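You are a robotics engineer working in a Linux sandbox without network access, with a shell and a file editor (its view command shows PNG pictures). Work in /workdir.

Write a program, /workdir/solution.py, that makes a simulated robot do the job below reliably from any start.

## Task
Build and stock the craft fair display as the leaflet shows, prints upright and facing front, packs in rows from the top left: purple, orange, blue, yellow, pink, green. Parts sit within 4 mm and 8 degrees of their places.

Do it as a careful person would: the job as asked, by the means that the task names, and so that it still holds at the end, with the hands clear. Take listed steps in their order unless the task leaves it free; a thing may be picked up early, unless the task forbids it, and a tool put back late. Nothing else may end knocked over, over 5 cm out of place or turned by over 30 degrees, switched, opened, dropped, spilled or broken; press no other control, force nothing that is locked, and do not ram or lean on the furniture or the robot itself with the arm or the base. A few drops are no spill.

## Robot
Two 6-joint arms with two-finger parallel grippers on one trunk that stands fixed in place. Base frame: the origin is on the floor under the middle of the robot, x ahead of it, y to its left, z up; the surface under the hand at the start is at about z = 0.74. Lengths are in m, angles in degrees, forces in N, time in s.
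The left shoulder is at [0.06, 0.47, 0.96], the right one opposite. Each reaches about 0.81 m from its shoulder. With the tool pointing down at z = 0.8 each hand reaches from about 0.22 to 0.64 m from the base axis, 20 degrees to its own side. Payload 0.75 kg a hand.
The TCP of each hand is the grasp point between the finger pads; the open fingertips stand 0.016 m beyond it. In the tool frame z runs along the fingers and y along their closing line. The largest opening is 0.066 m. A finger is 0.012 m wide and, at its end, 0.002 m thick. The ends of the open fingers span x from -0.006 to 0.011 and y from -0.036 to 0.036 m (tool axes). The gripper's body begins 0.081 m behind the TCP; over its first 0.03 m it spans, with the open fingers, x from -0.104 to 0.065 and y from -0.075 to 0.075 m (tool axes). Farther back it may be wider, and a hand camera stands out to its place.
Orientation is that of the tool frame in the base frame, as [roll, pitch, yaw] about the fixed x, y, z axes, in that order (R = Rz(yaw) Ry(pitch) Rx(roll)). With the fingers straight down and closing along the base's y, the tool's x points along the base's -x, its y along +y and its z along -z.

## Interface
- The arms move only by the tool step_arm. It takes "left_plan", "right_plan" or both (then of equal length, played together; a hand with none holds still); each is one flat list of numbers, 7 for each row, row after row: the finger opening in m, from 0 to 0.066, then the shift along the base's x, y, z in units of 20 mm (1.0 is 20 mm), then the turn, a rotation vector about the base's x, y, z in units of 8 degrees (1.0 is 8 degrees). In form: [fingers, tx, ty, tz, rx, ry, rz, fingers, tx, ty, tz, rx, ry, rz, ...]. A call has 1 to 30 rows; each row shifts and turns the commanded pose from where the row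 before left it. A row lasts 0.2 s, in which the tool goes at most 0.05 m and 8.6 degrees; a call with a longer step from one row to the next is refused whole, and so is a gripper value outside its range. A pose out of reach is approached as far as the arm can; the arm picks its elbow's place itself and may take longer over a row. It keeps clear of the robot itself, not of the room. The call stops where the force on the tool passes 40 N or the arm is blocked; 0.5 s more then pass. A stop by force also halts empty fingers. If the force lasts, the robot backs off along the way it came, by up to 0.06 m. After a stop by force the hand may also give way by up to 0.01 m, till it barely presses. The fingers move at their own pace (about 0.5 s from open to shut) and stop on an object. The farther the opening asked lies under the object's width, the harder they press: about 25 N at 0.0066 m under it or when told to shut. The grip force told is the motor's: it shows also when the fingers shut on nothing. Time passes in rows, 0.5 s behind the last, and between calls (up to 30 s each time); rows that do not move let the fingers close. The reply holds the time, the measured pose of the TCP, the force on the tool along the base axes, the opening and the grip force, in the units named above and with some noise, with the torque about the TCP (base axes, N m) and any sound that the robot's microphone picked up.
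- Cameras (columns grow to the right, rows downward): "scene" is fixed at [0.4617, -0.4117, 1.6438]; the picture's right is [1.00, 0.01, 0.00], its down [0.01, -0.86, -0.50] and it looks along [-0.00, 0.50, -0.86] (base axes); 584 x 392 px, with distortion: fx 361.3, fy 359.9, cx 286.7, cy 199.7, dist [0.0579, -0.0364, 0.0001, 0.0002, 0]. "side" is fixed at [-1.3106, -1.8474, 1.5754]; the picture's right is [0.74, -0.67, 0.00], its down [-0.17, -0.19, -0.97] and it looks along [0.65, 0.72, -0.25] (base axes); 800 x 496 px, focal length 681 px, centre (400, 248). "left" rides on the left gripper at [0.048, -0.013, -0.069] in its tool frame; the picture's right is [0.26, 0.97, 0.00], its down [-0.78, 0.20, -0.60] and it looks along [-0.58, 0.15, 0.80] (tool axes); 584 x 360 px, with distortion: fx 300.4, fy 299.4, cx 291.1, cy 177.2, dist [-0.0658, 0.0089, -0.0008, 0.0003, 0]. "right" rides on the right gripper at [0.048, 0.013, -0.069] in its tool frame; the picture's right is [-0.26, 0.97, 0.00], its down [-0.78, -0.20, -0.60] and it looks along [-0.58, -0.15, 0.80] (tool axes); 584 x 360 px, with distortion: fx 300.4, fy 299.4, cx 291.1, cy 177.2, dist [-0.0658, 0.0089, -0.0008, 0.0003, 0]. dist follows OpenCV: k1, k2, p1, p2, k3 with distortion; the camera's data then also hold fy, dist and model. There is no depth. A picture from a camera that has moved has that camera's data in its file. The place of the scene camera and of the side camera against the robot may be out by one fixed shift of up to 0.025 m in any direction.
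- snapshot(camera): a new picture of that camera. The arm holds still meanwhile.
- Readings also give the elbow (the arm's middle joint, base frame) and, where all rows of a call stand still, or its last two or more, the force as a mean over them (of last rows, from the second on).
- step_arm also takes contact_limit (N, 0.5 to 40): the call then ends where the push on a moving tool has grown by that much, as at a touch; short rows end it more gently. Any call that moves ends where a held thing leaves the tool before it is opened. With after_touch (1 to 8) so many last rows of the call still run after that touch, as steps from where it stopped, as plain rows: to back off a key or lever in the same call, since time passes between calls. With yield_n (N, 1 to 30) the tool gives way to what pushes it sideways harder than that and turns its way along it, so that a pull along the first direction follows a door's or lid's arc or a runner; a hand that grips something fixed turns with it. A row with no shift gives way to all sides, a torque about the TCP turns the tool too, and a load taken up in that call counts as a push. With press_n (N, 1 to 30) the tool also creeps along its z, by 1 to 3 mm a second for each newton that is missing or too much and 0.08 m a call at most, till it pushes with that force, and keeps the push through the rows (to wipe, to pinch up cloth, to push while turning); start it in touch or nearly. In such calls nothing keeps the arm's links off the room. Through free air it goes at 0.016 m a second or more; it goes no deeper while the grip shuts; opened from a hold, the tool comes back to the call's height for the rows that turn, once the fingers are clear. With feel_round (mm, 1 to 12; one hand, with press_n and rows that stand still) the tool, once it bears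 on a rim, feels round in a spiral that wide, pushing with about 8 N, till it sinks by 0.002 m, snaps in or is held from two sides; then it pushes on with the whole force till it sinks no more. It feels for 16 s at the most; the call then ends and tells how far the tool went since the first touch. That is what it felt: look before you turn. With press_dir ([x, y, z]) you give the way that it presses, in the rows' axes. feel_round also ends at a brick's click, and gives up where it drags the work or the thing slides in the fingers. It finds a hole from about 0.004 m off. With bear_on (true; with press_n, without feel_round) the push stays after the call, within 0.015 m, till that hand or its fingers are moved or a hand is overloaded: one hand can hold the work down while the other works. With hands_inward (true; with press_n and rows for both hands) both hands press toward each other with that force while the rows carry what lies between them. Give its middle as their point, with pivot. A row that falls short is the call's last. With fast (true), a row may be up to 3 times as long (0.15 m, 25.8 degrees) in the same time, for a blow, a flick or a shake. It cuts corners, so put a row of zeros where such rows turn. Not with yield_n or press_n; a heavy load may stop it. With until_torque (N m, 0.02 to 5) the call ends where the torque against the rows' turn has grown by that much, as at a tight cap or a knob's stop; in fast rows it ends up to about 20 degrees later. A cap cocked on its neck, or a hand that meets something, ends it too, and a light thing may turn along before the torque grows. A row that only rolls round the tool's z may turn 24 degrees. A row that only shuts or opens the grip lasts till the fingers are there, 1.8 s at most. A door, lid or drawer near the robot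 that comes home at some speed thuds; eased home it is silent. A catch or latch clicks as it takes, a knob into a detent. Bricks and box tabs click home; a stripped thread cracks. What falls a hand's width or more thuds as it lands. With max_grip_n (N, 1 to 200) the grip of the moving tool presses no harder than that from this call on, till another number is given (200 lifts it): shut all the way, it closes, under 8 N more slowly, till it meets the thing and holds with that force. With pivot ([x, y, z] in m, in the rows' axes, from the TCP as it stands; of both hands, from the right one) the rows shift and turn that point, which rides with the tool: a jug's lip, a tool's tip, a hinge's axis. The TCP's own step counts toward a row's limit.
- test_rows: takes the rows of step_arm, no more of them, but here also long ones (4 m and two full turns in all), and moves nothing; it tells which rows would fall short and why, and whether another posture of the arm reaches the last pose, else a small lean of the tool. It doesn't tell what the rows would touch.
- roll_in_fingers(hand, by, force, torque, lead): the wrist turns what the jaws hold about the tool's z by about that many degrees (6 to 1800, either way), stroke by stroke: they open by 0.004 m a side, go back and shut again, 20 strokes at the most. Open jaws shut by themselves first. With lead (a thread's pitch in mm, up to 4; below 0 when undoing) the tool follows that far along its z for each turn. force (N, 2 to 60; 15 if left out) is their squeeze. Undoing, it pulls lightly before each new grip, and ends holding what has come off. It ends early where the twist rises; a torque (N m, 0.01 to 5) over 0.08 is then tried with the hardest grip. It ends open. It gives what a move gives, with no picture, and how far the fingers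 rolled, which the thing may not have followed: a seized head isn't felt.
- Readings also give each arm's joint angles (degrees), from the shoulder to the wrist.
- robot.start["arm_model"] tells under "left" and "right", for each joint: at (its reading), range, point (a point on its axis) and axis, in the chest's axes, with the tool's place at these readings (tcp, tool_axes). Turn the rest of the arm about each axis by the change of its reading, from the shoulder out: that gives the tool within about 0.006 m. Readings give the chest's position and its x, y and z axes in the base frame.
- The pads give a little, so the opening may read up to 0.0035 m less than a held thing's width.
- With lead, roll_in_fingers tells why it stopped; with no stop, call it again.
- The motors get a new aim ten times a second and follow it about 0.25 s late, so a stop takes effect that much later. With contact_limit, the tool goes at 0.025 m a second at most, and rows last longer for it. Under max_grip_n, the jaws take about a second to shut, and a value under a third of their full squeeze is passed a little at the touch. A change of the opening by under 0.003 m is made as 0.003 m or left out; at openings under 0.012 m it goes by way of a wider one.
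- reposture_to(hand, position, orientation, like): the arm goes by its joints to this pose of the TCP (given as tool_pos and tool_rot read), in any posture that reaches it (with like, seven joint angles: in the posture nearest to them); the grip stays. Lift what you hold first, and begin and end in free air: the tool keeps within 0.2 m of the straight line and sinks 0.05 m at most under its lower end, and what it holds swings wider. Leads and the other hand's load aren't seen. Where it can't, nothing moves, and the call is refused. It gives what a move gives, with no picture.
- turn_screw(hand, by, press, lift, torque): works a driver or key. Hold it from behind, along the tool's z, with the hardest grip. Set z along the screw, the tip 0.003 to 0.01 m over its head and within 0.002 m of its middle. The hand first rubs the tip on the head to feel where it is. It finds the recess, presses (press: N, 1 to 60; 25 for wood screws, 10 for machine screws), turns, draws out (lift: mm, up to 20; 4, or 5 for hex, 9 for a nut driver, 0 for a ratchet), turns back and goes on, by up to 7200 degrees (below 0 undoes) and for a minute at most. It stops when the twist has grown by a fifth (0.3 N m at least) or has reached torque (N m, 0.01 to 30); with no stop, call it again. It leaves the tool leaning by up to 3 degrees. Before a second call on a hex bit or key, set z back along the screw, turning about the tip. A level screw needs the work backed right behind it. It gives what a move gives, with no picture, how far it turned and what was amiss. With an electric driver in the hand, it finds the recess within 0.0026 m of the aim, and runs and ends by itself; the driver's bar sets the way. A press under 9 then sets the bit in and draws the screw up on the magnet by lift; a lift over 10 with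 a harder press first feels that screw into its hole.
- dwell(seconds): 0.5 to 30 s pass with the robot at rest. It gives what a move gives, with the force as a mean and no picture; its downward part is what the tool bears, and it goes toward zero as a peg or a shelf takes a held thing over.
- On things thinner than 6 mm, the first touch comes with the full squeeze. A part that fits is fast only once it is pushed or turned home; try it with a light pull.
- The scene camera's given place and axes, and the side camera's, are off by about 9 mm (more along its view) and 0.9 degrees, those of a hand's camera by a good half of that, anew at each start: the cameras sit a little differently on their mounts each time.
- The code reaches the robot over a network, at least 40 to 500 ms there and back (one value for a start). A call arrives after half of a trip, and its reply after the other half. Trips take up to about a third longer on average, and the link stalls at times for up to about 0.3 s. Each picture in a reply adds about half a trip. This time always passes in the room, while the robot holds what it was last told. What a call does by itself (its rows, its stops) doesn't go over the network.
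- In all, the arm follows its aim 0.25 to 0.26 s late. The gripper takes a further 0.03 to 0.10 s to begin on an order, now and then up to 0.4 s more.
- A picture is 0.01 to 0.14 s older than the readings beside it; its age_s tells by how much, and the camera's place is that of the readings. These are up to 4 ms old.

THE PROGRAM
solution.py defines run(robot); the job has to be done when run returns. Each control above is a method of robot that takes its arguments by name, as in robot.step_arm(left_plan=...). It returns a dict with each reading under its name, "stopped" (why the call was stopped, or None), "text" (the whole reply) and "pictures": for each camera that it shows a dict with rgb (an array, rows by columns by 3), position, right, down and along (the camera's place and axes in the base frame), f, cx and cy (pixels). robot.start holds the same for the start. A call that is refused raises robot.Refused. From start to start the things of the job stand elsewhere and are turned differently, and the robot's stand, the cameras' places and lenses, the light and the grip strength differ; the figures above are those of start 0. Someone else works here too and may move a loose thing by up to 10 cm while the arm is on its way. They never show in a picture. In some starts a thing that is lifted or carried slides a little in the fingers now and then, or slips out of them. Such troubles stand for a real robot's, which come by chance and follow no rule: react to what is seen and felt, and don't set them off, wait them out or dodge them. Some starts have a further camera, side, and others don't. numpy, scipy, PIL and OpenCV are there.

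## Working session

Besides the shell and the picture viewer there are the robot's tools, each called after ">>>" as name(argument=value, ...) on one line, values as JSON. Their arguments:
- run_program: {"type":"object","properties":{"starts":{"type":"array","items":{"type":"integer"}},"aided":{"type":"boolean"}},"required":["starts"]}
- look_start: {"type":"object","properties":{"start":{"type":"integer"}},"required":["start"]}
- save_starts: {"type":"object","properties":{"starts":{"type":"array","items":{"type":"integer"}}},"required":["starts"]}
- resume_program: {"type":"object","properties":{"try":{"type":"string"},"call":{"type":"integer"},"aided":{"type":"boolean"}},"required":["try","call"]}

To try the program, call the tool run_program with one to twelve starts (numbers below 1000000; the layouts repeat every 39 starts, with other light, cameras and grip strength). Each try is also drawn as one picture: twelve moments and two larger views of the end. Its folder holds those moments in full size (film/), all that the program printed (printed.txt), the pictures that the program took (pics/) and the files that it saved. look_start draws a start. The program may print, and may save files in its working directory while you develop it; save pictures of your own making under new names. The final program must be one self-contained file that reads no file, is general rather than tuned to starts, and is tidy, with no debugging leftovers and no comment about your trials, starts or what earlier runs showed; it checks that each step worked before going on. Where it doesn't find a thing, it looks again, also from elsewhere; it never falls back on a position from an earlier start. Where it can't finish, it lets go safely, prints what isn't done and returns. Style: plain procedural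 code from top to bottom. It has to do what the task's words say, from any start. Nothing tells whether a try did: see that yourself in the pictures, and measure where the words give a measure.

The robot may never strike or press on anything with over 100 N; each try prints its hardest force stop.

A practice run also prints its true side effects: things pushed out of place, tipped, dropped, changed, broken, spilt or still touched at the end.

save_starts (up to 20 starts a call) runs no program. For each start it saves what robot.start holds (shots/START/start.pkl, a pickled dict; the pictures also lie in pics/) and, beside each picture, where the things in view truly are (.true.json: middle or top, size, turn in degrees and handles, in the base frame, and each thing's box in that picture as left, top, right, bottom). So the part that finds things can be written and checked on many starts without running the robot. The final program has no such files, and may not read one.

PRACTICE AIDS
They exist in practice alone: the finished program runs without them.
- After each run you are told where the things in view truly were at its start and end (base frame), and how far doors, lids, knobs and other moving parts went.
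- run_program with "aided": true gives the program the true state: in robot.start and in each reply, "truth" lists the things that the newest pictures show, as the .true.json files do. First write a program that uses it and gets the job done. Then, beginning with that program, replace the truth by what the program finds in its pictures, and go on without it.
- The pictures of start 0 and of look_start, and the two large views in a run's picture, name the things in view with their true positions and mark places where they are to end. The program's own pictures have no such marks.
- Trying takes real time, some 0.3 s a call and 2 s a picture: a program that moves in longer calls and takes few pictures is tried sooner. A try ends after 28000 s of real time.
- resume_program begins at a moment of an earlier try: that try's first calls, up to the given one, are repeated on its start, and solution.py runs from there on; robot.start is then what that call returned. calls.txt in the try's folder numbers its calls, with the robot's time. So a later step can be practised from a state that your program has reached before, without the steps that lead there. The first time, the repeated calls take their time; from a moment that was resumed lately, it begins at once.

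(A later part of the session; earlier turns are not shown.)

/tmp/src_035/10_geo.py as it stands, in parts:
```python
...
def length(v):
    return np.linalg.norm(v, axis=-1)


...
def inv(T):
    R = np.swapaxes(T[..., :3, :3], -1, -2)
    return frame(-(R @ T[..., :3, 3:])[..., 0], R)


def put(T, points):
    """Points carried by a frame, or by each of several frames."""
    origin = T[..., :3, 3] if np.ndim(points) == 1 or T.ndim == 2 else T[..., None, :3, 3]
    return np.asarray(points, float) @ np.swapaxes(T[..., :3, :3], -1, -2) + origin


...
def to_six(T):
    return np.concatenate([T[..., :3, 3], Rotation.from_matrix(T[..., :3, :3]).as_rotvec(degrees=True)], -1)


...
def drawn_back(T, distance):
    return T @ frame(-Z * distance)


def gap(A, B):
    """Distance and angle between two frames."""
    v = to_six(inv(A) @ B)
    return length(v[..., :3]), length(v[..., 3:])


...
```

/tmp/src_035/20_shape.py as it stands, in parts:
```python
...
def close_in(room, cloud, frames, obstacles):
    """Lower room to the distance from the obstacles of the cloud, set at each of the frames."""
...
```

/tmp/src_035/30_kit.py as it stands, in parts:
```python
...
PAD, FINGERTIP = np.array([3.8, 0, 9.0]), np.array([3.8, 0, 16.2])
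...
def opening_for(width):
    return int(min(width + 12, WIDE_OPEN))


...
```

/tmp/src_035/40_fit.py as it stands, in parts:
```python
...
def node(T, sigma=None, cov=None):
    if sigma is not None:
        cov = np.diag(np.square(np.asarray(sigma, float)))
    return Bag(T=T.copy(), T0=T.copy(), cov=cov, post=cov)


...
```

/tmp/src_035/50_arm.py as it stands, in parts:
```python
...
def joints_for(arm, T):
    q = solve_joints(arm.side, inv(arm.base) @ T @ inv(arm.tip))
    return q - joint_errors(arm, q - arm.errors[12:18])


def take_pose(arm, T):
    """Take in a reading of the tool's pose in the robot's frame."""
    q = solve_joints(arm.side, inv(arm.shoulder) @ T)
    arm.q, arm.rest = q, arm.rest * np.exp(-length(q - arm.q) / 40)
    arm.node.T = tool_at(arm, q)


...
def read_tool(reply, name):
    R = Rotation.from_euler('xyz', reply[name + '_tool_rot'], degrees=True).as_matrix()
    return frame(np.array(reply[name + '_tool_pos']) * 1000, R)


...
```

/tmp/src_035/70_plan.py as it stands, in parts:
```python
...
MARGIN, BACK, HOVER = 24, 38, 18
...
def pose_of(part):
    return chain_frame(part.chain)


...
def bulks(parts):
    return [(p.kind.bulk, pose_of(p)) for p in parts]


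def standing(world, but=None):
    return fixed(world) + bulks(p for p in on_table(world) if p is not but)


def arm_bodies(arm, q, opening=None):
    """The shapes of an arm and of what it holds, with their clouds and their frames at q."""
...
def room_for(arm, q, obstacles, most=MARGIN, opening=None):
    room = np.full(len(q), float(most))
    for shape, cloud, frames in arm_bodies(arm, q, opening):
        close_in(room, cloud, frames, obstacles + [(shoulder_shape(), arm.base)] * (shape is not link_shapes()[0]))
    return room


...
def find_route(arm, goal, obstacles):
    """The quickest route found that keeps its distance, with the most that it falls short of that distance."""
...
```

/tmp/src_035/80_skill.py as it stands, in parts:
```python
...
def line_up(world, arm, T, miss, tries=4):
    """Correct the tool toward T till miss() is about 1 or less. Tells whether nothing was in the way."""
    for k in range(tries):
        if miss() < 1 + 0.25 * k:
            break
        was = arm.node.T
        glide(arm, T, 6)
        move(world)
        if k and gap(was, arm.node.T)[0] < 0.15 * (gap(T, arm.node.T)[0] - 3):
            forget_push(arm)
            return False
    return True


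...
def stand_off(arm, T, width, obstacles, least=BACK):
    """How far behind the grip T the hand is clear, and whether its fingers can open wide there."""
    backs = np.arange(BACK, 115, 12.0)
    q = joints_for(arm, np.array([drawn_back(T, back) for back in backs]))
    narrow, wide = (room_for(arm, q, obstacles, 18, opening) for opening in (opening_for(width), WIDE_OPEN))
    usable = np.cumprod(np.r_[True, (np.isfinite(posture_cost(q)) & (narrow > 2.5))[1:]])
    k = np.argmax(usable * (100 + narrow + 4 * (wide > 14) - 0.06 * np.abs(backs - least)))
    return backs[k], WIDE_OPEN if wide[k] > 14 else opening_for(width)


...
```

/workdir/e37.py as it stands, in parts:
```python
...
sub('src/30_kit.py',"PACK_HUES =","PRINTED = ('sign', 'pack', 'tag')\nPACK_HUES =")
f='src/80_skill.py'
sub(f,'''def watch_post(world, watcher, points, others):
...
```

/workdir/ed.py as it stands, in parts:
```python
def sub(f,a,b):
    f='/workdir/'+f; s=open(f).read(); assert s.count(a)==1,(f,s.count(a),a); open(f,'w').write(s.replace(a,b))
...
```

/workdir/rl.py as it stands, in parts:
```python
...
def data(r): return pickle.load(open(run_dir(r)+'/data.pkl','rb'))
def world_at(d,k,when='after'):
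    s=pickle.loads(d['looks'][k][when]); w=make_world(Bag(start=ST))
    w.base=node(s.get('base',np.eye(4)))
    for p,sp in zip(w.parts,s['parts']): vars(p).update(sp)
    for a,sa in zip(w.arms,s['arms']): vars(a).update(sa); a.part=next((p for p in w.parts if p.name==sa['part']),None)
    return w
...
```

```bash
cd /workdir; cat tail.py; cat rl.py; cat st.py
```

```text
# ================================================================ DEV TAIL
import pickle, time, os, traceback, re
np.set_printoptions(precision=2, suppress=True, linewidth=200)
DEV = Bag(f=None, clock=0, n=0, pics=[], calls=[], world=None, truth=None, t0=time.time(), looks=[], depth=0, drop=None, dropped=set())
def log(*a):
    print('%6.1f' % DEV.clock, *a, file=DEV.f, flush=True)
class Spy:
    def __init__(s, r): s.r, s.start, s.Refused = r, r.start, r.Refused
    def __getattr__(s, name):
        def call(**kw):
            t = time.time(); dropped = False
            if name == 'step_arm' and DEV.drop and DEV.drop[0] + '_plan' in kw:
                key = DEV.drop[0] + '_plan'; busy = np.flatnonzero(np.abs(np.reshape(kw[key], (-1, 7))[:, 1:]).max(1) > 0.05); n = len(busy)
                if n > DEV.drop[1] + 1 and busy[DEV.drop[1] + 1] < 26:
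                    kw = {k: np.reshape(v, (-1, 7))[:busy[DEV.drop[1] + 1] + 1].copy() for k, v in kw.items()}
                    kw[key][-2:, 0] = min(0.066, DEV.drop[2] / 1000 + 0.016)
                    kw = {k: [float(x) for x in np.vstack([v, [[v[-1, 0]] + [0] * 6] * 3]).ravel()] for k, v in kw.items()}
                    DEV.drop, dropped = None, key
                else: DEV.drop[1] = max(DEV.drop[1] - n, 2)
            rep = getattr(s.r, name)(**kw); DEV.n += 1
            if dropped:
                rep = s.r.step_arm(**{dropped: [0.0] * 21}); rep['stopped'] = 'DEV DROP'
            DEV.clock = rep.get('clock', DEV.clock); DEV.last = rep
            if 'truth' in rep: DEV.truth = rep['truth']
            DEV.calls.append((name, kw, {k: v for k, v in rep.items() if k != 'pictures'}, time.time() - t))
            if rep.get('stopped'): log('  STOPPED', rep['stopped'])
            for line in rep['text'].split('\n'):
                if not re.match(r'(clock|left_|right_|chest|left joints|right joints|stops so far|taken|stopped)', line): log('  TEXT', line[:200])
            return rep
        return call
def draw(view, scale=1.5):
    im = cv2.resize(np.clip(view.rgb, 0, 255).astype(np.uint8), None, fx=scale, fy=scale, interpolation=cv2.INTER_CUBIC)
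    s = edge_samples(view, [k for k, it in enumerate(view.items) if len(it.shape.p)], 4)
    if len(s.p):
        wh, we = edge_candidates(view, s, 3, 2); ok = (we * np.exp(-.5 * (wh / .5) ** 2)).sum(1) > .1
        for p, o in zip(s.pixel, ok):
            x, y = ((p + .5) * scale - .5); cv2.circle(im, (int(x * 16), int(y * 16)), 14, (0, 255, 0) if o else (255, 0, 0), -1, cv2.LINE_AA, 4)
    return np.ascontiguousarray(im[::-1, ::-1])
def snapshot_state(world):
    return dict(base=world.base.T, arms=[{k: (v if k not in ('part',) else (v and v.name)) for k, v in vars(a).items() if k not in ('rows', 'stated_mounts')} for a in world.arms],
                parts=[dict(name=p.name, sort=p.sort, state=p.state, colour=p.colour, ways=p.ways, seen=p.seen, home=p.home and Bag(goal=p.home.goal, state=p.home.state, rests_on=[]), chain=p.chain, node=p.node) for p in world.parts])
_hand_view = hand_view
def hand_view(world, arm):
    v = _hand_view(world, arm); DEV.pics.append((DEV.n, arm.name, v.rgb.astype(np.uint8), v.lens, arm.q.copy(), arm.width)); return v
_look = look
def look(world, arms, parts=(), tries=30, **kw):
    before = pickle.dumps(snapshot_state(world)); old = [pose_of(p) for p in parts]; tools = [a.node.T for a in arms]; t = time.process_time()
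    m = _look(world, arms, parts, tries, **kw); t = time.process_time() - t
    DEV.looks.append(dict(n=DEV.n, arms=[a.name for a in arms], parts=[p.name for p in parts], before=before, after=pickle.dumps(snapshot_state(world)), pics=list(range(len(DEV.pics) - len(arms), len(DEV.pics))), truth=DEV.truth))
    out = ['  look#%d n%d' % (len(DEV.looks) - 1, DEV.n), '%.1fs' % t, 'known %.2f/%d' % share_found(m, known_names(world) - {p.name for p in parts})]
    for a, T in zip(arms, tools): out += [a.name[0], to_six(inv(T) @ a.node.T).round(1)]
    log(*out)
    for p in on_table(world):
        if refutes(m, p): log('       REFUTED', p.name, p.state, '%.2f/%d' % share_found(m, [p.name]))
    for p, T in zip(parts, old):
        log('      ', p.name, p.state, '%.2f/%d' % share_found(m, [p.name]), 'at', to_six(pose_of(p)).round(1), 'moved', to_six(inv(T) @ pose_of(p)).round(1), *(['slip', to_six(p.node.T).round(1)] if p.state == 'held' else []), *([p.ways.round()] if len(p.ways) > 1 and p is parts[0] else []))
    return m
_play = play
def play(world, touching=()):
    want = {a.name: (a.plan[-1], len(a.rows)) for a in world.arms if a.rows}
    r = _play(world, touching)
    for a in world.arms:
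        if a.name in want:
            q, n = want[a.name]; T = tool_at(a, q)
            log('    play n%d' % DEV.n, a.name[0], n, 'at', a.node.T[:3, 3].round(1), 'miss', (a.node.T - T)[:3, 3].round(1), 'dq', (a.q - q).round(2), 'w %.1f' % a.width, 'F', np.array(DEV.last[a.name + '_ft_force']))
    return r
def gs(g): T = g.T[0]; return 'lean%d sink%d w%d p%s a%s c%s' % (to_six(g.lean)[4], g.sink, g.width[0], put(T, PAD).round().astype(int), T[:3, 2].round(2), T[:3, 0].round(2))
def traced(name, describe):
    f = globals()[name]
    def g(*a, **kw):
        log(name.upper(), describe(*a, **kw), 'real %.0f' % (time.time() - DEV.t0))
        try: return f(*a, **kw)
        except Setback as e: log('SETBACK in', name, e); raise
    globals()[name] = g
_pick_up = pick_up
def pick_up(world, plan):
    _pick_up(world, plan); job = next(j for j in DEV.jobs if not j.part)
    if DROPS(DEV.seed, [j.name for j in DEV.jobs].index(job.name)) and job.name not in DEV.dropped and plan.part.sort == job.sort:
        DEV.dropped.add(job.name); DEV.drop = [plan.arm.name, int(DEV.rng.integers(2, 11)), plan.arm.width]; log('WILL DROP', plan.part.name, DEV.drop)
class Enough(BaseException): pass
_do_job = do_job
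def do_job(world, jobs, job):
    if [j.name for j in jobs].index(job.name) >= JOB_LIMIT: raise Enough
    return _do_job(world, jobs, job)
traced('do_job', lambda w, js, j: j.name)
traced('pick_up', lambda w, p: '%s %s cost %.1f %s' % (p.part.name, p.arm.name, p.cost, gs(p.grip)))
traced('hand_over', lambda w, p: '%s at %s' % (gs(p.taken), to_six(p.meeting).round()))
traced('put_in', lambda w, a, j, way: '%s %s to %s' % (a.name, gs(held_grip(a)), j.goal[:3, 3].round()))
traced('put_back', lambda w, js: '')
traced('get_clear', lambda w: '')
_find_route = find_route
def find_route(arm, goal, obstacles):
    r = _find_route(arm, goal, obstacles)
    if r[1] > 0: log('  SHORT', arm.name, '%.1f' % r[1])
    return r
_take_stock = take_stock
def take_stock(world, jobs, views=None):
    log('TAKE_STOCK'); t = time.process_time(); _take_stock(world, jobs, views)
    log('  stock %.0fs' % (time.process_time() - t), [(p.name, p.state, p.colour) for p in world.parts if p.state == 'missing' or (p.sort == 'pack' and DEV.n < 60)])
    for p in world.parts:
        if p.state == 'loose' or (p.state == 'placed' and not p.job): log('       ', p.name, p.state, pose_of(p)[:3, 3].round(1), Rotation.from_matrix(pose_of(p)[:3, :3]).as_euler('yxz', degrees=True).round(1))
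_follow_base = follow_base
def follow_base(world, jobs, views):
    was = world.base.T; _follow_base(world, jobs, views)
    if world.base.T is not was: log('  BASE MOVED', to_six(world.base.T).round(1))
traced('look_round', lambda w, v, p: p.name)
_make_world = make_world
def make_world(robot):
    DEV.world = _make_world(robot); return DEV.world
_make_jobs = make_jobs
def make_jobs():
    DEV.jobs = _make_jobs(); return DEV.jobs
_run = run
def run(robot):
    DEV.f = open('log.txt', 'w'); DEV.truth0 = DEV.truth = robot.start.get('truth'); DEV.t0 = time.time()
    DEV.seed = int(abs(sum(robot.start['left_tool_pos']) + 7 * sum(robot.start['right_tool_pos'])) * 1e4); DEV.rng = np.random.default_rng(DEV.seed)
    try: _run(Spy(robot))
    except Enough: print('enough')
    except Exception: print(traceback.format_exc()[-1200:]); log(traceback.format_exc())
    for a in DEV.world.arms: log(a.name, 'errors', a.errors[6:], 'mount', to_six(inv(a.mount.T0) @ a.mount.T), 'board', to_six(a.shoulder @ inv(a.base)))
    pics = [(n, name, cv2.imencode('.png', rgb)[1], lens, q, w) for n, name, rgb, lens, q, w in DEV.pics]
    pickle.dump(dict(pics=pics, calls=DEV.calls, looks=DEV.looks, truth0=DEV.truth0), open('data.pkl', 'wb'))
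    print('sim %.0f s, real %.0f s, cpu %.0f s, from %s, calls %d, done %d' % (DEV.clock, time.time() - DEV.t0, time.process_time(), time.strftime('%H:%M:%S', time.gmtime(DEV.t0)), DEV.n, sum(bool(j.part) for j in DEV.jobs)))
# helpers for logged runs
exec(open('/workdir/dev.py').read()); exec(src('10','20','30','40','50','60','70','8','90'))
import os
if os.path.exists('/tmp/kinds.pkl') and os.path.getmtime('/tmp/kinds.pkl')>os.path.getmtime('/workdir/src/30_kit.py'): K=pickle.load(open('/tmp/kinds.pkl','rb'))
else: K=part_kinds(); pickle.dump(K,open('/tmp/kinds.pkl','wb'))
part_kinds=lambda:K
ST=pickle.load(open('/workdir/shots/0/start.pkl','rb'))
def run_dir(r): return sorted(glob.glob(f'/workdir/runs/{r}*'))[0]
def data(r): return pickle.load(open(run_dir(r)+'/data.pkl','rb'))
def world_at(d,k,when='after'):
    s=pickle.loads(d['looks'][k][when]); w=make_world(Bag(start=ST))
    w.base=node(s.get('base',np.eye(4)))
    for p,sp in zip(w.parts,s['parts']): vars(p).update(sp)
    for a,sa in zip(w.arms,s['arms']): vars(a).update(sa); a.part=next((p for p in w.parts if p.name==sa['part']),None)
    return w
def pic_view(d,i,w):
    n,name,png,lens,q,width=d['pics'][i]; arm=w.arms[name=='right']
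    v=Bag(rgb=cv2.imdecode(png,cv2.IMREAD_COLOR).astype(np.float32),lens=lens,chain=[arm.node,arm.mount],arm=arm,q=q,width=width); v.items=table_items(w)+arm_items(w,arm); return v
def look_views(d,k,when='after'):
    w=world_at(d,k,when); return w,[pic_view(d,i,w) for i in d['looks'][k]['pics']]
if __name__=='__main__' and sys.argv[0].endswith('rl.py'):
    d=data(sys.argv[1]); ims=[];lab=[]
    for k in eval(sys.argv[2]):
        w,vs=look_views(d,k,sys.argv[5] if len(sys.argv)>5 else 'after')
        for v in vs: ims.append(draw(v,float(sys.argv[4]) if len(sys.argv)>4 else 1.3)); lab.append(f'{k} {v.arm.name}')
    montage(ims,int(sys.argv[3]),'/workdir/v/m.png',1,lab)
# helpers to redo take_stock offline
exec(open('/workdir/rl.py').read())
def views_of(d,ks):
    out=[]
    for k in ks:
        w,vs=look_views(d,k); out+=[frozen(v,arm_items(w,v.arm)) for v in vs]
    return out
def jobs_for(w):
    jobs=make_jobs()
    for j in jobs:
        f=[p for p in on_table(w) if p.sort==j.sort and p.colour==j.colour and in_place(p,j)]
        if f: j.part=f[0]; f[0].job=j
    return jobs
def crop(v,c,r,scale,names=None):
    pc=put(inv(chain_frame(v.chain)),c); px=project(v,pc)
    if pc[2]<20 or not in_picture(v,px): return None
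    R=r*v.lens[0]/pc[2]; im=draw(v,scale,names,flip=False); x0,y0=np.maximum(px-R,0)*scale; x1,y1=(px+R)*scale
    return cv2.resize(im[int(y0):int(y1),int(x0):int(x1)],(380,380))
```

```bash
cd /workdir && ls runs/035_start167/film runs/037_start167 runs/038_start167 runs/039_start167; for r in 037 038 039; do cat runs/${r}_start167/printed.txt | cut -c1-600; tail -1 runs/${r}_start167/calls.txt; done; grep -n -m40 "" runs/036_start167/log.txt | cut -c1-260
```

```text
runs/035_start167/film:
00_0s.png
01_20s.png
02_75s.png
03_117s.png
04_186s.png
05_232s.png
06_304s.png
07_382s.png
08_473s.png
09_624s.png
10_773s.png
11_927s.png

runs/037_start167:
calls.txt
film
film.png
pics
printed.txt
right_now.png
scene_now.png
solution.py

runs/038_start167:
calls.txt
film
film.png
printed.txt
solution.py

runs/039_start167:
calls.txt
film
film.png
printed.txt
solution.py
clock: 81.6
left_tool_pos: [0.3025, 0.3806, 1.0444]
left_tool_rot: [-168.3, -46.7, -52.6]
left_ft_force: [0.6, 0.2, 0.0]
left_moment: [0.02, -0.02, 0.02]
left_width: 0.066
left_grasp_force: 0.1
left_joint angles: [0.4, -46.0, 0.0, 142.3, 36.1, 48.2, 116.9]
left_elbow: [-0.114, 0.471, 1.2109]
right_tool_pos: [0.4523, -0.175, 0.7888]
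right_tool_rot: [167.8, -58.6, 17.6]
right_ft_force: [-2.5, -0.7, 4.9]
right_moment: [-0.11, 0.97, 0.06]
right_width: 0.0186
right_grasp_force: 2.7
right_joint angles: [52.3, 37.7, 0.0, 116.7, -114.2, 45.3, -34.6]
right_elbow: [0.2009, -0.288, 1.1609]
right joints allow a turn about the tool's z of: [210.0, -140.0]
chest position: [-0.0002, 0.0, 0.9599]
chest axes: [[1.0, 0.0, 0.0002], [0.0, 1.0, 0.0], [-0.0002, 0.0, 1.0]]
stops so far: 1, the hardest at 40 N
stopped in row 5 (right hand): the force on the tool passed its limit at 40 N (the readings are from a
29 82.5 s snapshot
[('right_tool_pos', [0.4603, -0.1887, 0.8203]), ('right_tool_rot', [-169.2, -62.2, -11.1]), ('right_ft_force', [0.2, -2.7, 11.4]), ('right_moment', [0.66, 0.86, -0.15]), ('right_width', 0.0179), ('right_grasp_force', 0.2), ('right_joint angles', [51.3, 33.6, 0.0, 118.5, -113.0, 47.8, -23.4]), ('right_elbow', [0.1949, -0.302, 1.1769]), ("right joints allow a turn about the tool's z of", [200.0, -140.0])] None
23 75.0 s step_arm
[('right_tool_pos', [0.4583, -0.1917, 0.8176]), ('right_tool_rot', [-170.0, -61.3, -11.0]), ('right_ft_force', [8.0, -1.4, 21.0]), ('right_moment', [1.72, 2.28, 0.01]), ('right_width', 0.0179), ('right_grasp_force', 0.2), ('right_joint angles', [51.3, 33.5, 0.0, 118.7, -111.6, 47.4, -24.1]), ('right_elbow', [0.1949, -0.302, 1.1769]), ("right joints allow a turn about the tool's z of", [200.0, -140.0])] None
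26 79.6 s step_arm
1:   0.0 GET_CLEAR  real 1
2:   4.5     play n1 l 11 at [ 481.3  377.9 1173.4] miss [-1.  -2.3 10.5] dq [-0.12 -0.31 -1.26  1.38  0.69 -1.36] w 66.0 F [ 5.5 -1.6  3. ]
3:   4.5     play n1 r 9 at [ 483.6 -379.8 1171.4] miss [1.3 0.4 8.5] dq [-0.34 -0.14 -0.88  1.1  -0.17 -1.24] w 66.0 F [5.8 2.2 3.4]
4:   7.0     play n4 l 2 at [ 483.1  379.8 1160. ] miss [ 0.8 -0.4 -2.9] dq [-0.16  0.12  0.45  0.59 -0.56 -0.26] w 36.0 F [-0.5 -0.4  1.3]
5:   7.0     play n4 r 2 at [ 482.6 -380.1 1160.6] miss [ 0.3  0.1 -2.3] dq [-0.02  0.16  0.14  0.09  0.    0.05] w 36.0 F [-0.2 -0.6  2. ]
6:  14.5     play n8 l 19 at [-111.6  301.5  297.1] miss [-0.2  1.5 -1.8] dq [-0.3   0.31 -0.04 -0.19  0.38 -0.79] w 66.0 F [4.9 0.3 0.1]
7:  14.5     play n8 r 19 at [-158.3 -350.   311. ] miss [-0.9  1.7  0.7] dq [ 0.41 -0.33  0.43  0.79 -0.61 -0.75] w 66.0 F [3.9 2.  1.6]
8:  14.5   look#0 n9 0.4s known 0.83/357 l [-2.8  9.2 -0.4 -0.7 -1.5 -0.5]
9:  14.5   look#1 n10 0.5s known 0.91/841 r [-1.   1.5 -0.7 -0.6  0.4  0.3]
10:  18.9     play n11 l 5 at [-115.7  358.2  328.1] miss [-0.3 -0.8 -2. ] dq [ 0.26 -0.03  0.24 -0.29 -0.33  0.59] w 66.0 F [-2.9 -2.7 -1.9]
11:  18.9     play n11 r 5 at [-163.6 -281.2  279.7] miss [ 0.4 -0.7 -4.3] dq [-0.23  0.4   0.55  0.92 -0.2  -0.68] w 66.0 F [-3.7 -2.6 -0.5]
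12:  18.9   look#2 n12 0.3s known 0.88/343 l [ 0.6  0.3  0.6 -0.  -0.1  0.1]
13:  18.9   look#3 n13 0.5s known 0.91/874 r [ 0.1  0.6 -0.5  0.1 -0.  -0. ]
14:  25.0     play n14 l 5 at [-49.9 328.3 261.5] miss [1.8 1.2 1.2] dq [-0.07  0.27 -0.69 -0.31  0.31  0.26] w 66.0 F [-3.9 -0.9 -0.2]
15:  25.0     play n14 r 13 at [  52.4 -458.2  231.7] miss [-1.8  0.1  0.4] dq [ 0.19 -0.48  0.42 -0.59 -0.39  0.35] w 66.0 F [-5.3  0.3 -0.9]
16:  25.0   look#4 n15 0.3s known 0.89/367 l [ 0.2 -0.8  0.6  0.  -0.  -0.1]
17:  25.0   look#5 n16 0.5s known 0.90/638 r [ 1.6 -2.3  0.9  0.1  0.1  0. ]
18:  31.6     play n17 r 15 at [ -33.7 -186.8  334.3] miss [ 3.6 -3.6  0.2] dq [-0.37  0.12 -0.42 -0.53  0.16  0.57] w 66.0 F [-8.  -4.9 -4.7]
19:  31.6   look#6 n18 0.4s known 0.91/678 r [ 0.4  0.5 -1.1 -0.  -0.2  0.1]
20:  31.6 TAKE_STOCK
21:  31.6   stock 30s [('pack 1', 'stored', 'purple'), ('pack 2', 'stored', 'green'), ('pack 3', 'stored', 'yellow'), ('pack 4', 'stored', 'orange'), ('pack 5', 'stored', 'pink'), ('pack 6', 'stored', 'blue')]
22:  31.6         shelf 1 loose [ 38.8 372.8   0.6] [  0.5  -0.  177.6]
23:  31.6         shelf 2 loose [-174.    82.     0.1] [-0.1 -0.4  9. ]
24:  31.6         shelf 3 loose [-169.3  367.     0.2] [ -0.3  -0.3 145.4]
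25:  31.6         spray loose [-168.5 -174.5    0.1] [-0.5 -0.4 73.9]
26:  31.6 DO_JOB left side real 97
27:  31.6 PICK_UP side 2 right cost 15.6 lean0 sink0 w6 p[-26   0  42] a[ 0.87  0.   -0.5 ] c[0.5  0.   0.87] real 100
28:  71.9     play n20 r 39 at [-114.2 -249.2  100. ] miss [ 2.1  4.2 -0.9] dq [ 0.33  1.19 -0.79 -0.95  1.21  1.61] w 17.9 F [ 0.2 -0.3  3. ]
29:  71.9   look#7 n21 0.5s known 0.95/544 r [ 1.3  0.8  0.8 -0.2  0.1 -0.2]
30:  71.9        side 2 stored 1.00/15 at [  15.  -253.1    3.     0.3   -0.1   -0.1] moved [ 0.  -0.1  0.   0.3 -0.1 -0.1]
31:  71.9        spray loose 0.00/0 at [-168.5 -174.5    0.1   -0.    -0.7   73.9] moved [0. 0. 0. 0. 0. 0.]
32:  75.7     play n22 r 8 at [ -42.7 -251.9   62.3] miss [1.4 1.4 2.7] dq [ 0.14  0.03 -0.31  0.02  0.62  0.17] w 17.9 F [-2.5 -2.6  2. ]
33:  76.9     play n23 r 1 at [ -43.3 -252.6   60.4] miss [0.9 0.6 0.7] dq [ 0.04  0.05 -0.31  0.43  0.09 -0.21] w 17.9 F [0.7 1.6 2. ]
34:  78.8     play n24 r 4 at [ -20.4 -252.1   46.7] miss [0.4 1.2 0.5] dq [ 0.06  0.03 -0.17  0.02 -0.01  0.05] w 17.9 F [-2.2 -3.1  2.6]
35:  80.0     play n25 r 1 at [ -20.7 -252.2   44.7] miss [ 0.1  1.  -1.5] dq [ 0.06  0.29 -0.2  -0.14 -0.01 -0.02] w 17.9 F [1.2 1.  2.5]
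36:  81.7     play n26 r 2 at [ -20.7 -253.3   44.3] miss [-0.  -1.1 -0.4] dq [-0.1   0.    0.16 -0.2   0.04  0.05] w 5.1 F [0.4 1.2 2.2]
37:  83.7     play n27 r 5 at [ -19.4 -255.7   82.5] miss [ 1.2 -2.4  2.2] dq [-0.4  -0.45  0.31 -0.37 -0.22  0.11] w 5.1 F [ 3.   3.4 -6.3]
38:  83.7 HAND_OVER lean0 sink0 w6 p[10  0 66] a[ 0.  0. -1.] c[-1.  0. -0.] at [-121.   -1.  117.   -5.    2.   13.] real 175
39:  93.1     play n29 l 35 at [-106.2   17.7  254.4] miss [-2.7  1.9  2.1] dq [-0.03 -0.81  0.97  0.28 -0.14  0.05] w 66.0 F [-3.3  2.  -0.3]
40:  93.1     play n29 r 17 at [-155.1   -2.1  159.2] miss [-0.4  2.4 -0.6] dq [ 0.06  0.19 -0.16 -0.27 -0.41  0.46] w 5.1 F [-0.5 -6.4  0.5]
```

View /workdir/runs/035_start167/pics/028_right.png

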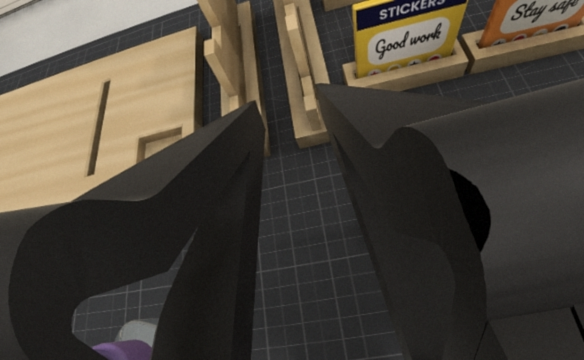

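```bash
cd /workdir && cat runs/035_start167/pics/028_right.json | head -30; sed -n 1,235p src/30_kit.py | grep -n -A42 "def hand_shape"; grep -n -B2 -A25 "def close_in" src/20_shape.py
```

```text
{"position": [0.3434, -0.1995, 0.9291], "right": [-0.11, -0.9641, -0.2418], "down": [-0.8946, 0.202, -0.3985], "along": [0.433, 0.1725, -0.8847], "f": 300.4, "cx": 291.1, "cy": 177.2, "fy": 299.4, "dist": [-0.0658, 0.0089, -0.0008, 0.0003, 0], "model": "radial", "age_s": 0.018}37:def hand_shape(side, opening):
38-    solids = [s + Y * k * opening / 2 for k in (-1, 1) for s in finger_shape(k).solids]
39-    shape = make_shape(solids + palm_shape(side).solids, [], DARK)
40-    shape.cloud = make_cloud(np.vstack([skin(solids, 5), palm_skin(side)]))
41-    return shape
42-
43-
44-@lru_cache(None)
45-def link_shapes():
46-    upper = make_shape([corners((-30, 30), (-40, 40), (0, 320)), corners((-30, 90), (-40, 40), (265, 335))], [], DARK)
47-    fore = make_shape([corners((-32, 32), (-36, 36), (-30, 325))], [], DARK)
48-    for shape in (upper, fore):
49-        shape.cloud = make_cloud(skin(shape.solids, 22))
50-    return upper, fore
51-
52-
53-@lru_cache(None)
54-def shoulder_shape():
55-    return make_shape([np.vstack([circle(55, z, 12) for z in (-122, 40)])], [], DARK)
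56-
57-
58-# ---------------------------------------------------------------- the kit
59-# The board's frame lies on the mat under the middle of the base: x to the back, y to the left, z up.
60-# A part's frame lies at the middle of its lower end, with the board's axes when the part is in its place.
61-
62-STEPS = [(-48, 26), (-10, 50), (28, 74)]
63-SIDE_SLOTS = [85, -85]
64-SIGN_SLOT, TAG_SLOT, POCKET = (60, 0, 128), (-48, 141, 2), (-42.2, -141.8, 3.8)
65-RACKS = [(15, -205, 3), (15, -253, 3)]
66-SIGN_HOLDER, TAG_HOLDER = (85, 310, 2), (-130, 130, 2)
67-PACK_HOLDERS = [(x, y, 2) for x in (-115, -20, 75) for y in (-315, -393)]
68-SHELF_HEIGHT, NOTCH_DEPTH, PACK_DEPTH, HOLDER_DEPTH = 22, 5, 14, 12
69-PRINTED = ('sign', 'pack', 'tag')
70-PACK_HUES = {'purple': 272, 'orange': 22, 'blue': 208, 'yellow': 48, 'pink': 335, 'green': 140}
71-
72-
73-def fixture_shapes():
74-    """What stands fast on the table, by name."""
75-    slots = [e for y in SIDE_SLOTS for e in slot_edges((-45.5, 45.5), around(y, 3.5), 14, 1.5)]
76-    slots += slot_edges(around(TAG_SLOT[0], 2), around(TAG_SLOT[1], 23.5), 14, 1.5)
77-    slots += slot_edges(around(POCKET[0], 18.2), around(POCKET[1], 18.2), 14, 1.5)
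78-    mat = [(-190, 130), (-435, 435), (-8, -0.4)]
79-    shapes = {'table': make_shape([corners((-236, 500), (-565, 573), (-40, -8))], [], LIGHT),
153-
154-
155:def close_in(room, cloud, frames, obstacles):
156-    """Lower room to the distance from the obstacles of the cloud, set at each of the frames."""
157-    middles = put(frames, cloud.centre)
158-    for shape, T in obstacles:
159-        to_shape = inv(T)
160-        rows = np.flatnonzero((box_distance(shape, put(to_shape, middles)) - cloud.radius < room) & (room > 0))
161-        if not len(rows):
162-            continue
163-        F = to_shape @ frames[rows]
164-        centres = put(F, cloud.centres)
165-        i, k = np.nonzero(box_distance(shape, centres) - cloud.radii < room[rows, None])
166-        if not len(i):
167-            continue
168-        rough = distance_to(shape, centres[i, k])
169-        np.minimum.at(room, rows[i], rough + cloud.radii[k])
170-        near = (rough - cloud.radii[k] < room[rows[i]]) & (room[rows[i]] > 0)
171-        if near.any():
172-            i, k = i[near], k[near]
173-            np.minimum.at(room, rows[i], distance_to(shape, put(F[i], cloud.bundles[k])).min(1))
174-
```

```bash
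cd /workdir && cat > g20.py <<'E'
exec(open('/workdir/st.py').read())
d=data('036_start167')
w=world_at(d,7); arm=w.arms[1]
spray=[p for p in w.parts if p.sort=='spray'][0]
for n in (20,21,22,23,24,25): 
    c=d['calls'][n-1]
    if c[0]=='step_arm': print(n,c[2]['right_tool_pos'],c[2]['right_tool_rot'],c[2]['right_joint angles'])
def show(pos,rot,tag):
    T=read_tool({'right_tool_pos':pos,'right_tool_rot':rot},'right'); take_pose(arm,T)
    print(tag,to_six(arm.node.T).round(1), 'axes z',arm.node.T[:3,2].round(2),'y',arm.node.T[:3,1].round(2))
    for k,(shape,cloud,F) in enumerate(arm_bodies(arm,arm.q[None],18)):
        room=np.full(1,60.); close_in(room,cloud,F,bulks([spray])); print('   body',k,room)
    top=put(pose_of(spray),np.array([0,0,102.])); print('   spray top in tool',put(inv(arm.node.T),top).round(1))
show([0.4603, -0.1887, 0.8203],[-169.2, -62.2, -11.1],'035 c23')
show([0.4583, -0.1917, 0.8176],[-170.0, -61.3, -11.0],'035 c26')
for n in (20,22,24):
    c=d['calls'][n-1][2]; show(c['right_tool_pos'],c['right_tool_rot'],'036 n%d'%n)
E
OMP_NUM_THREADS=1 python g20.py
```

```text
20 [0.3816, -0.1854, 0.8517] [-178.0, -62.3, -1.2] [62.7, 24.0, 0.0, 128.2, -101.2, 52.6, -30.1]
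22 [0.4526, -0.187, 0.8132] [-177.6, -61.8, -1.6] [52.2, 34.2, 0.0, 118.8, -112.1, 47.8, -27.3]
23 [0.4521, -0.1878, 0.8112] [-177.9, -61.2, -1.4] [52.2, 34.2, 0.0, 118.9, -111.7, 47.3, -27.6]
24 [0.4751, -0.1873, 0.7975] [-177.9, -61.2, -1.1] [49.3, 37.8, 0.0, 115.0, -114.9, 45.9, -27.1]
25 [0.4748, -0.1874, 0.7955] [-178.5, -61.1, -0.4] [49.3, 38.1, 0.0, 115.0, -115.2, 45.9, -27.1]
035 c23 [ -35.1 -253.5   69.3 -152.3    6.7  -90.9] axes z [ 0.88 -0.   -0.47] y [-0.04 -1.   -0.08]
   body 0 [27.59]
   body 1 [60.]
   body 2 [55.81]
   spray top in tool [ -41.6  -74.8 -134. ]
035 c26 [ -37.2 -256.4   66.6 -153.4    7.4  -89.9] axes z [ 0.87 -0.01 -0.49] y [-0.05 -1.   -0.07]
   body 0 [26.81]
   body 1 [60.]
   body 2 [56.02]
   spray top in tool [ -40.8  -76.3 -133.7]
036 n20 [-113.3 -250.4  100.7 -154.8    0.5  -91.7] axes z [ 0.88 -0.   -0.48] y [-0. -1. -0.]
   body 0 [18.77]
   body 1 [60.]
   body 2 [60.]
   spray top in tool [-26.2 -74.9 -50.1]
036 n22 [ -42.8 -251.9   62.3 -155.     0.9  -90.9] axes z [ 0.87 -0.   -0.49] y [-0.01 -1.   -0.01]
   body 0 [17.23]
   body 1 [60.]
   body 2 [50.98]
   spray top in tool [ -28.   -76.3 -130.1]
036 n24 [ -20.4 -252.1   46.7 -155.5    0.5  -90.1] axes z [ 0.87  0.   -0.5 ] y [-0.   -1.   -0.01]
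   body 0 [27.82]
   body 1 [60.]
   body 2 [37.15]
   spray top in tool [ -26.7  -77.  -156.7]
```

```bash
cd /workdir && cat > lu.py <<'E'
import glob,re,sys,numpy as np
out=[]
for f in sorted(sum([glob.glob(f'runs/{r}_start*/log.txt') for r in sys.argv[1:]],[])):
    stage=None; seq=[]
    def flush():
        if len(seq)>=3: out.append((np.linalg.norm(seq[-1]),f[5:17],stage,[np.round(np.linalg.norm(s),1) for s in seq],t))
    for l in open(f):
        m=re.match(r'\s*([\d.]+)\s+play n\d+ (\w) (\d+) at .* miss \[(.*?)\] dq',l)
        if m:
            t=m[1]; miss=np.array(m[4].split(),float)
            if int(m[3])==1: seq.append(miss)
            else: flush(); seq=[miss]
        else:
            flush(); seq=[]
            k=re.match(r'\s*[\d.]+ ([A-Z_]+) (.{0,16})',l)
            if k: stage=k[1]+' '+k[2]
out.sort(reverse=True); print(len(out))
for o in out[:30]: print(o[1:])
E
python lu.py 026 030 031 034 | sed 's/np.float64//g'
```

```text
171
('030_start132', 'PUT_IN left lean0 sink0', [(2.5), (5.6), (8.6)], '121.4')
('031_start136', 'PUT_IN right lean0 sink', [(5.3), (4.3), (7.3)], '158.0')
('026_start110', 'PUT_IN left lean0 sink0', [(2.1), (4.8), (6.0)], '283.1')
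('030_start117', 'HAND_OVER lean0 sink0 w6 p', [(2.7), (5.1), (5.0)], '113.3')
('034_start151', 'PUT_IN left lean0 sink0', [(1.2), (5.8), (5.0)], '236.1')
('031_start134', 'PUT_IN right lean0 sink', [(1.8), (4.9), (1.8), (5.0)], '403.0')
('031_start134', 'PUT_IN left lean0 sink0', [(3.0), (1.8), (4.0)], '114.4')
('026_start101', 'PICK_UP shelf 3 left cos', [(2.6), (2.8), (3.8)], '186.0')
('034_start150', 'PUT_IN left lean0 sink0', [(1.4), (1.5), (2.0), (3.4)], '364.8')
('031_start143', 'HAND_OVER lean0 sink0 w4 p', [(1.7), (2.0), (3.3)], '679.1')
('026_start103', 'PUT_IN left lean0 sink0', [(1.2), (3.3), (3.2), (3.3)], '194.9')
('030_start131', 'PUT_IN left lean0 sink0', [(2.9), (1.7), (3.2)], '313.0')
('030_start132', 'PICK_UP sign left cost 1', [(2.7), (3.1), (3.2)], '453.6')
('034_start153', 'PUT_IN right lean0 sink', [(1.9), (3.6), (3.1)], '415.1')
('034_start148', 'PUT_IN right lean0 sink', [(1.2), (1.5), (2.3), (3.1)], '781.9')
('026_start107', 'PICK_UP pack 6 right cos', [(3.1), (2.8), (3.0)], '430.1')
('030_start127', 'PUT_IN right lean0 sink', [(2.8), (2.6), (3.0)], '556.0')
('026_start106', 'PUT_IN left lean0 sink0', [(2.6), (2.2), (3.0)], '307.2')
('031_start135', 'PUT_IN right lean0 sink', [(4.4), (4.1), (5.2), (2.9)], '142.7')
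('026_start107', 'PICK_UP pack 6 right cos', [(4.2), (4.9), (2.8)], '426.4')
('034_start154', 'PUT_IN left lean0 sink0', [(2.9), (1.3), (1.3), (2.7), (2.7)], '503.2')
('030_start125', 'PUT_IN left lean0 sink0', [(2.8), (3.9), (2.6), (2.7)], '275.2')
('031_start143', 'PUT_IN left lean0 sink0', [(3.4), (2.3), (2.7)], '244.2')
('030_start130', 'PUT_IN left lean0 sink0', [(2.4), (4.2), (2.6)], '251.7')
('031_start144', 'PICK_UP pack 5 right cos', [(4.9), (3.1), (2.5)], '503.1')
('030_start131', 'PUT_IN left lean0 sink0', [(3.2), (1.5), (1.5), (2.5)], '182.5')
('026_start108', 'PUT_IN left lean0 sink0', [(2.1), (2.0), (2.5)], '196.4')
('034_start152', 'HAND_OVER lean0 sink0 w6 p', [(4.0), (3.4), (2.3)], '91.5')
('030_start126', 'PUT_IN left lean0 sink0', [(2.3), (2.7), (2.3)], '396.1')
('031_start142', 'HAND_OVER lean0 sink0 w60 ', [(1.5), (2.0), (2.3)], '403.5')
```

```bash
cd /workdir && cat > /tmp/e1.py <<'E'
exec(open('/workdir/ed.py').read())
sub('src/80_skill.py',"""        if k and gap(was, arm.node.T)[0] < 0.15 * (gap(T, arm.node.T)[0] - 3):
""","""        shift, swing = gap(T, arm.node.T)
        if shift + swing > 12 - 2 * k or (k and gap(was, arm.node.T)[0] < 0.15 * (shift - 3)):
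""")
sub('src/80_skill.py','''    """How far behind the grip T the hand is clear, and whether its fingers can open wide there."""''',
'''    """How far behind the grip T the hand is clear without passing a tight spot, and how wide its fingers can open there."""''')
sub('src/80_skill.py',"(narrow > 2.5))[1:]])","(narrow > np.clip(narrow[0] - 1, 2.5, 12)))[1:]])")
E
cp -r src /tmp/src_035b; python /tmp/e1.py; cat > g21.py <<'E'
exec(open('/workdir/st.py').read())
d=data('036_start167')
w=world_at(d,6); arm=w.arms[1]; part=w.parts[1]
g=part.kind.grips
k=np.argmin(length(put(g.T,PAD)-[-26,0,42])+30*length(g.T[:,:3,2]-[.87,0,-.5])+30*length(g.T[:,:3,0]-[.5,0,.87]))
T=pose_of(part)@g.T[k]
backs=np.arange(BACK,115,12.); q=joints_for(arm,np.array([drawn_back(T,b) for b in backs]))
print(room_for(arm,q,standing(w),30,opening_for(6)))
print(stand_off(arm,T,6,standing(w),BACK+12))
print(find_route(arm,joints_for(arm,drawn_back(T,stand_off(arm,T,6,standing(w),BACK+12)[0])),standing(w)))
E
OMP_NUM_THREADS=1 python g21.py
```

```text
[ 6.33  9.57 13.66 16.26 19.44 22.04 27.59]
(np.float64(86.0), 66)
([array([28.41, 28.02, 52.22, 33.04, 91.16, 98.89]), array([28.41, 28.02, 52.22, 33.04, 91.16, 98.89]), array([  59.17,   19.04,  126.56, -104.07,   50.11,  -30.26]), array([  59.17,   26.04,  126.56, -104.07,   50.11,  -30.26])], np.float64(0.0))
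```

```bash
cd /workdir && sed -i "s/w=world_at(d,6)/w=world_at(d,7,'before')/" g21.py && cat >> g21.py <<'E'
spray=[p for p in w.parts if p.sort=='spray']
backs=np.arange(0,115,6.); q=joints_for(arm,np.array([drawn_back(T,b) for b in backs]))
print(np.c_[backs,room_for(arm,q,bulks(spray),40,opening_for(6)),room_for(arm,q,standing(w,spray[0]),40,opening_for(6))].T)
E
OMP_NUM_THREADS=1 python g21.py; sed -n 1,36p src/30_kit.py; grep -n -A22 "def spray" src/30_kit.py
```

```text
[ 6.33  4.95  3.68  2.81  8.5  14.6  20.69]
(np.float64(38.0), 18)
([array([  62.78,   24.  ,  128.19, -101.19,   52.65,  -30.07]), array([  62.78,   24.  ,  128.19, -101.19,   52.65,  -30.07]), array([  53.24,   25.56,  120.64, -110.62,   47.81,  -28.37]), array([  53.24,   32.56,  120.64, -110.62,   47.81,  -28.37])], np.float64(-1.5))
[[  0.     6.    12.    18.    24.    30.    36.    42.    48.    54.    60.    66.    72.    78.    84.    90.    96.   102.   108.   114.  ]
 [ 28.39  27.67  28.59  23.83  18.86  15.24  10.26   5.29   3.93   6.98   2.66   5.71   3.23   4.44   7.49  10.53  13.58  16.63  19.68  22.73]
 [  6.14   6.14   6.14   6.14   6.14   6.79   7.04   6.53   8.76  10.67  12.66  13.71  15.59  17.52  18.49  20.11  22.48  24.04  27.04  24.12]]

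# ---------------------------------------------------------------- the hand and the arm's links, as shapes

PAD, FINGERTIP = np.array([3.8, 0, 9.0]), np.array([3.8, 0, 16.2])
WIDE_OPEN = 66


@lru_cache(None)
def finger_shape(side):
    """A finger at zero opening, in the tool's frame."""
    mirror = np.array([1, side, 1])
    a, b, c, d = np.array([(-1.24, .14, 16.2), (8.79, .14, 16.2), (8.79, 1.85, 16.2), (-1.24, 1.85, 16.2)]) * mirror
    e, f, g, h = np.array([(-19.6, 5.1, -36), (18.96, 5.1, -36), (19.26, 24.3, -36), (-17, 24.3, -36)]) * mirror
    inner, outer, near, far = np.array([(0, -1, -.08), (0, 1, .33), (1, 0, .25), (-1, 0, .33)]) * mirror
    solids = [np.array([a, b, c, d, e, f, g, h]),
              np.vstack([[e, f, g, h], corners((-23, 27), (6, 27), (-48, -59)) * mirror]),
              corners((-19, 18), (7, 27), (-59, -75)) * mirror]
    edges = [edge(a, b, inner, Z), edge(a, e, inner, far), edge(c, g, near, outer), edge(b, f, inner, near)]
    return make_shape(solids, edges, DARK)


@lru_cache(None)
def palm_shape(side):
    wrist = [(x, y, z) for x, y in turn(Z, np.arange(8) * 45.0)[:, :2, 0] * 40 for z in (-138, -225)]
    mount = [(x, y, z) for y in (-24, 24) for x, z in [(-100, -99), (-62, -112), (-72, -138), (-112, -120)]]
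    return make_shape([corners((-18, 20), (-74, 74), (-73, -102)), corners((-40, 20), (-17, 17), (-96, -140)),
                       corners((18, 66), (2 * side, 25 * side), (-68, -93)), np.array(mount),
                       corners((-75, -30), (-16, 16), (-114, -140)), np.array(wrist)], [], DARK)


@lru_cache(None)
def palm_skin(side):
    return skin(palm_shape(side).solids, 9)


@lru_cache(None)
123:def spray_shape():
124-    """A square bottle with round corners, a collar, a cap, and a ring on its +x side."""
125-    def square(inset, z, count=24):
126-        return circle(7.5 - inset, z, count) + 9.3 * np.sign(circle(1, 0, count))
127-
128-    rings = [[circle(1), square(1.8, 0), square(0, 1.4), square(0, 59.5), square(3, 61)],
129-             [circle(1, 66), circle(12, 66), circle(12, 79.5), circle(10.6, 79.5)],
130-             [circle(10.6, 80.5), circle(10.6, 100.8), circle(9.4, 102), circle(1, 102)],
131-             put(frame((22, 0, 77)) @ spin(1, -np.arange(0, 361, 22.5)), circle(1.05, 0, 8) + 9 * X)]
132-    edges = [e for row in rings for e in round_edges(row)]
133-    edges += [edge(a, b, a + b - 132 * Z, a + b - 132 * Z, Z, rule=4, runs_on=9)
134-              for a, b in zip(circle(12, 66), np.roll(circle(12, 66), 1, 0))]
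135-    solids = [np.vstack(row) for row in [(square(0, 0.5, 8), square(0, 59.5, 8), circle(9, 65, 8)),
136-                                         (circle(12, 66, 12), circle(12, 79.5, 12)), (circle(10.6, 79.5, 12), circle(10.6, 101.5, 12))]]
137-    shape = make_shape(solids, edges, MIXED)
138-    shape.bulk = make_shape(solids + [corners((11, 32.2), (-1.5, 1.5), (66.5, 87.5))], [], MIXED)
139-    return shape
140-
141-
142-def grid(x, y, z):
143-    return corners(*(np.atleast_1d(v) for v in (x, y, z)))
144-
145-
```

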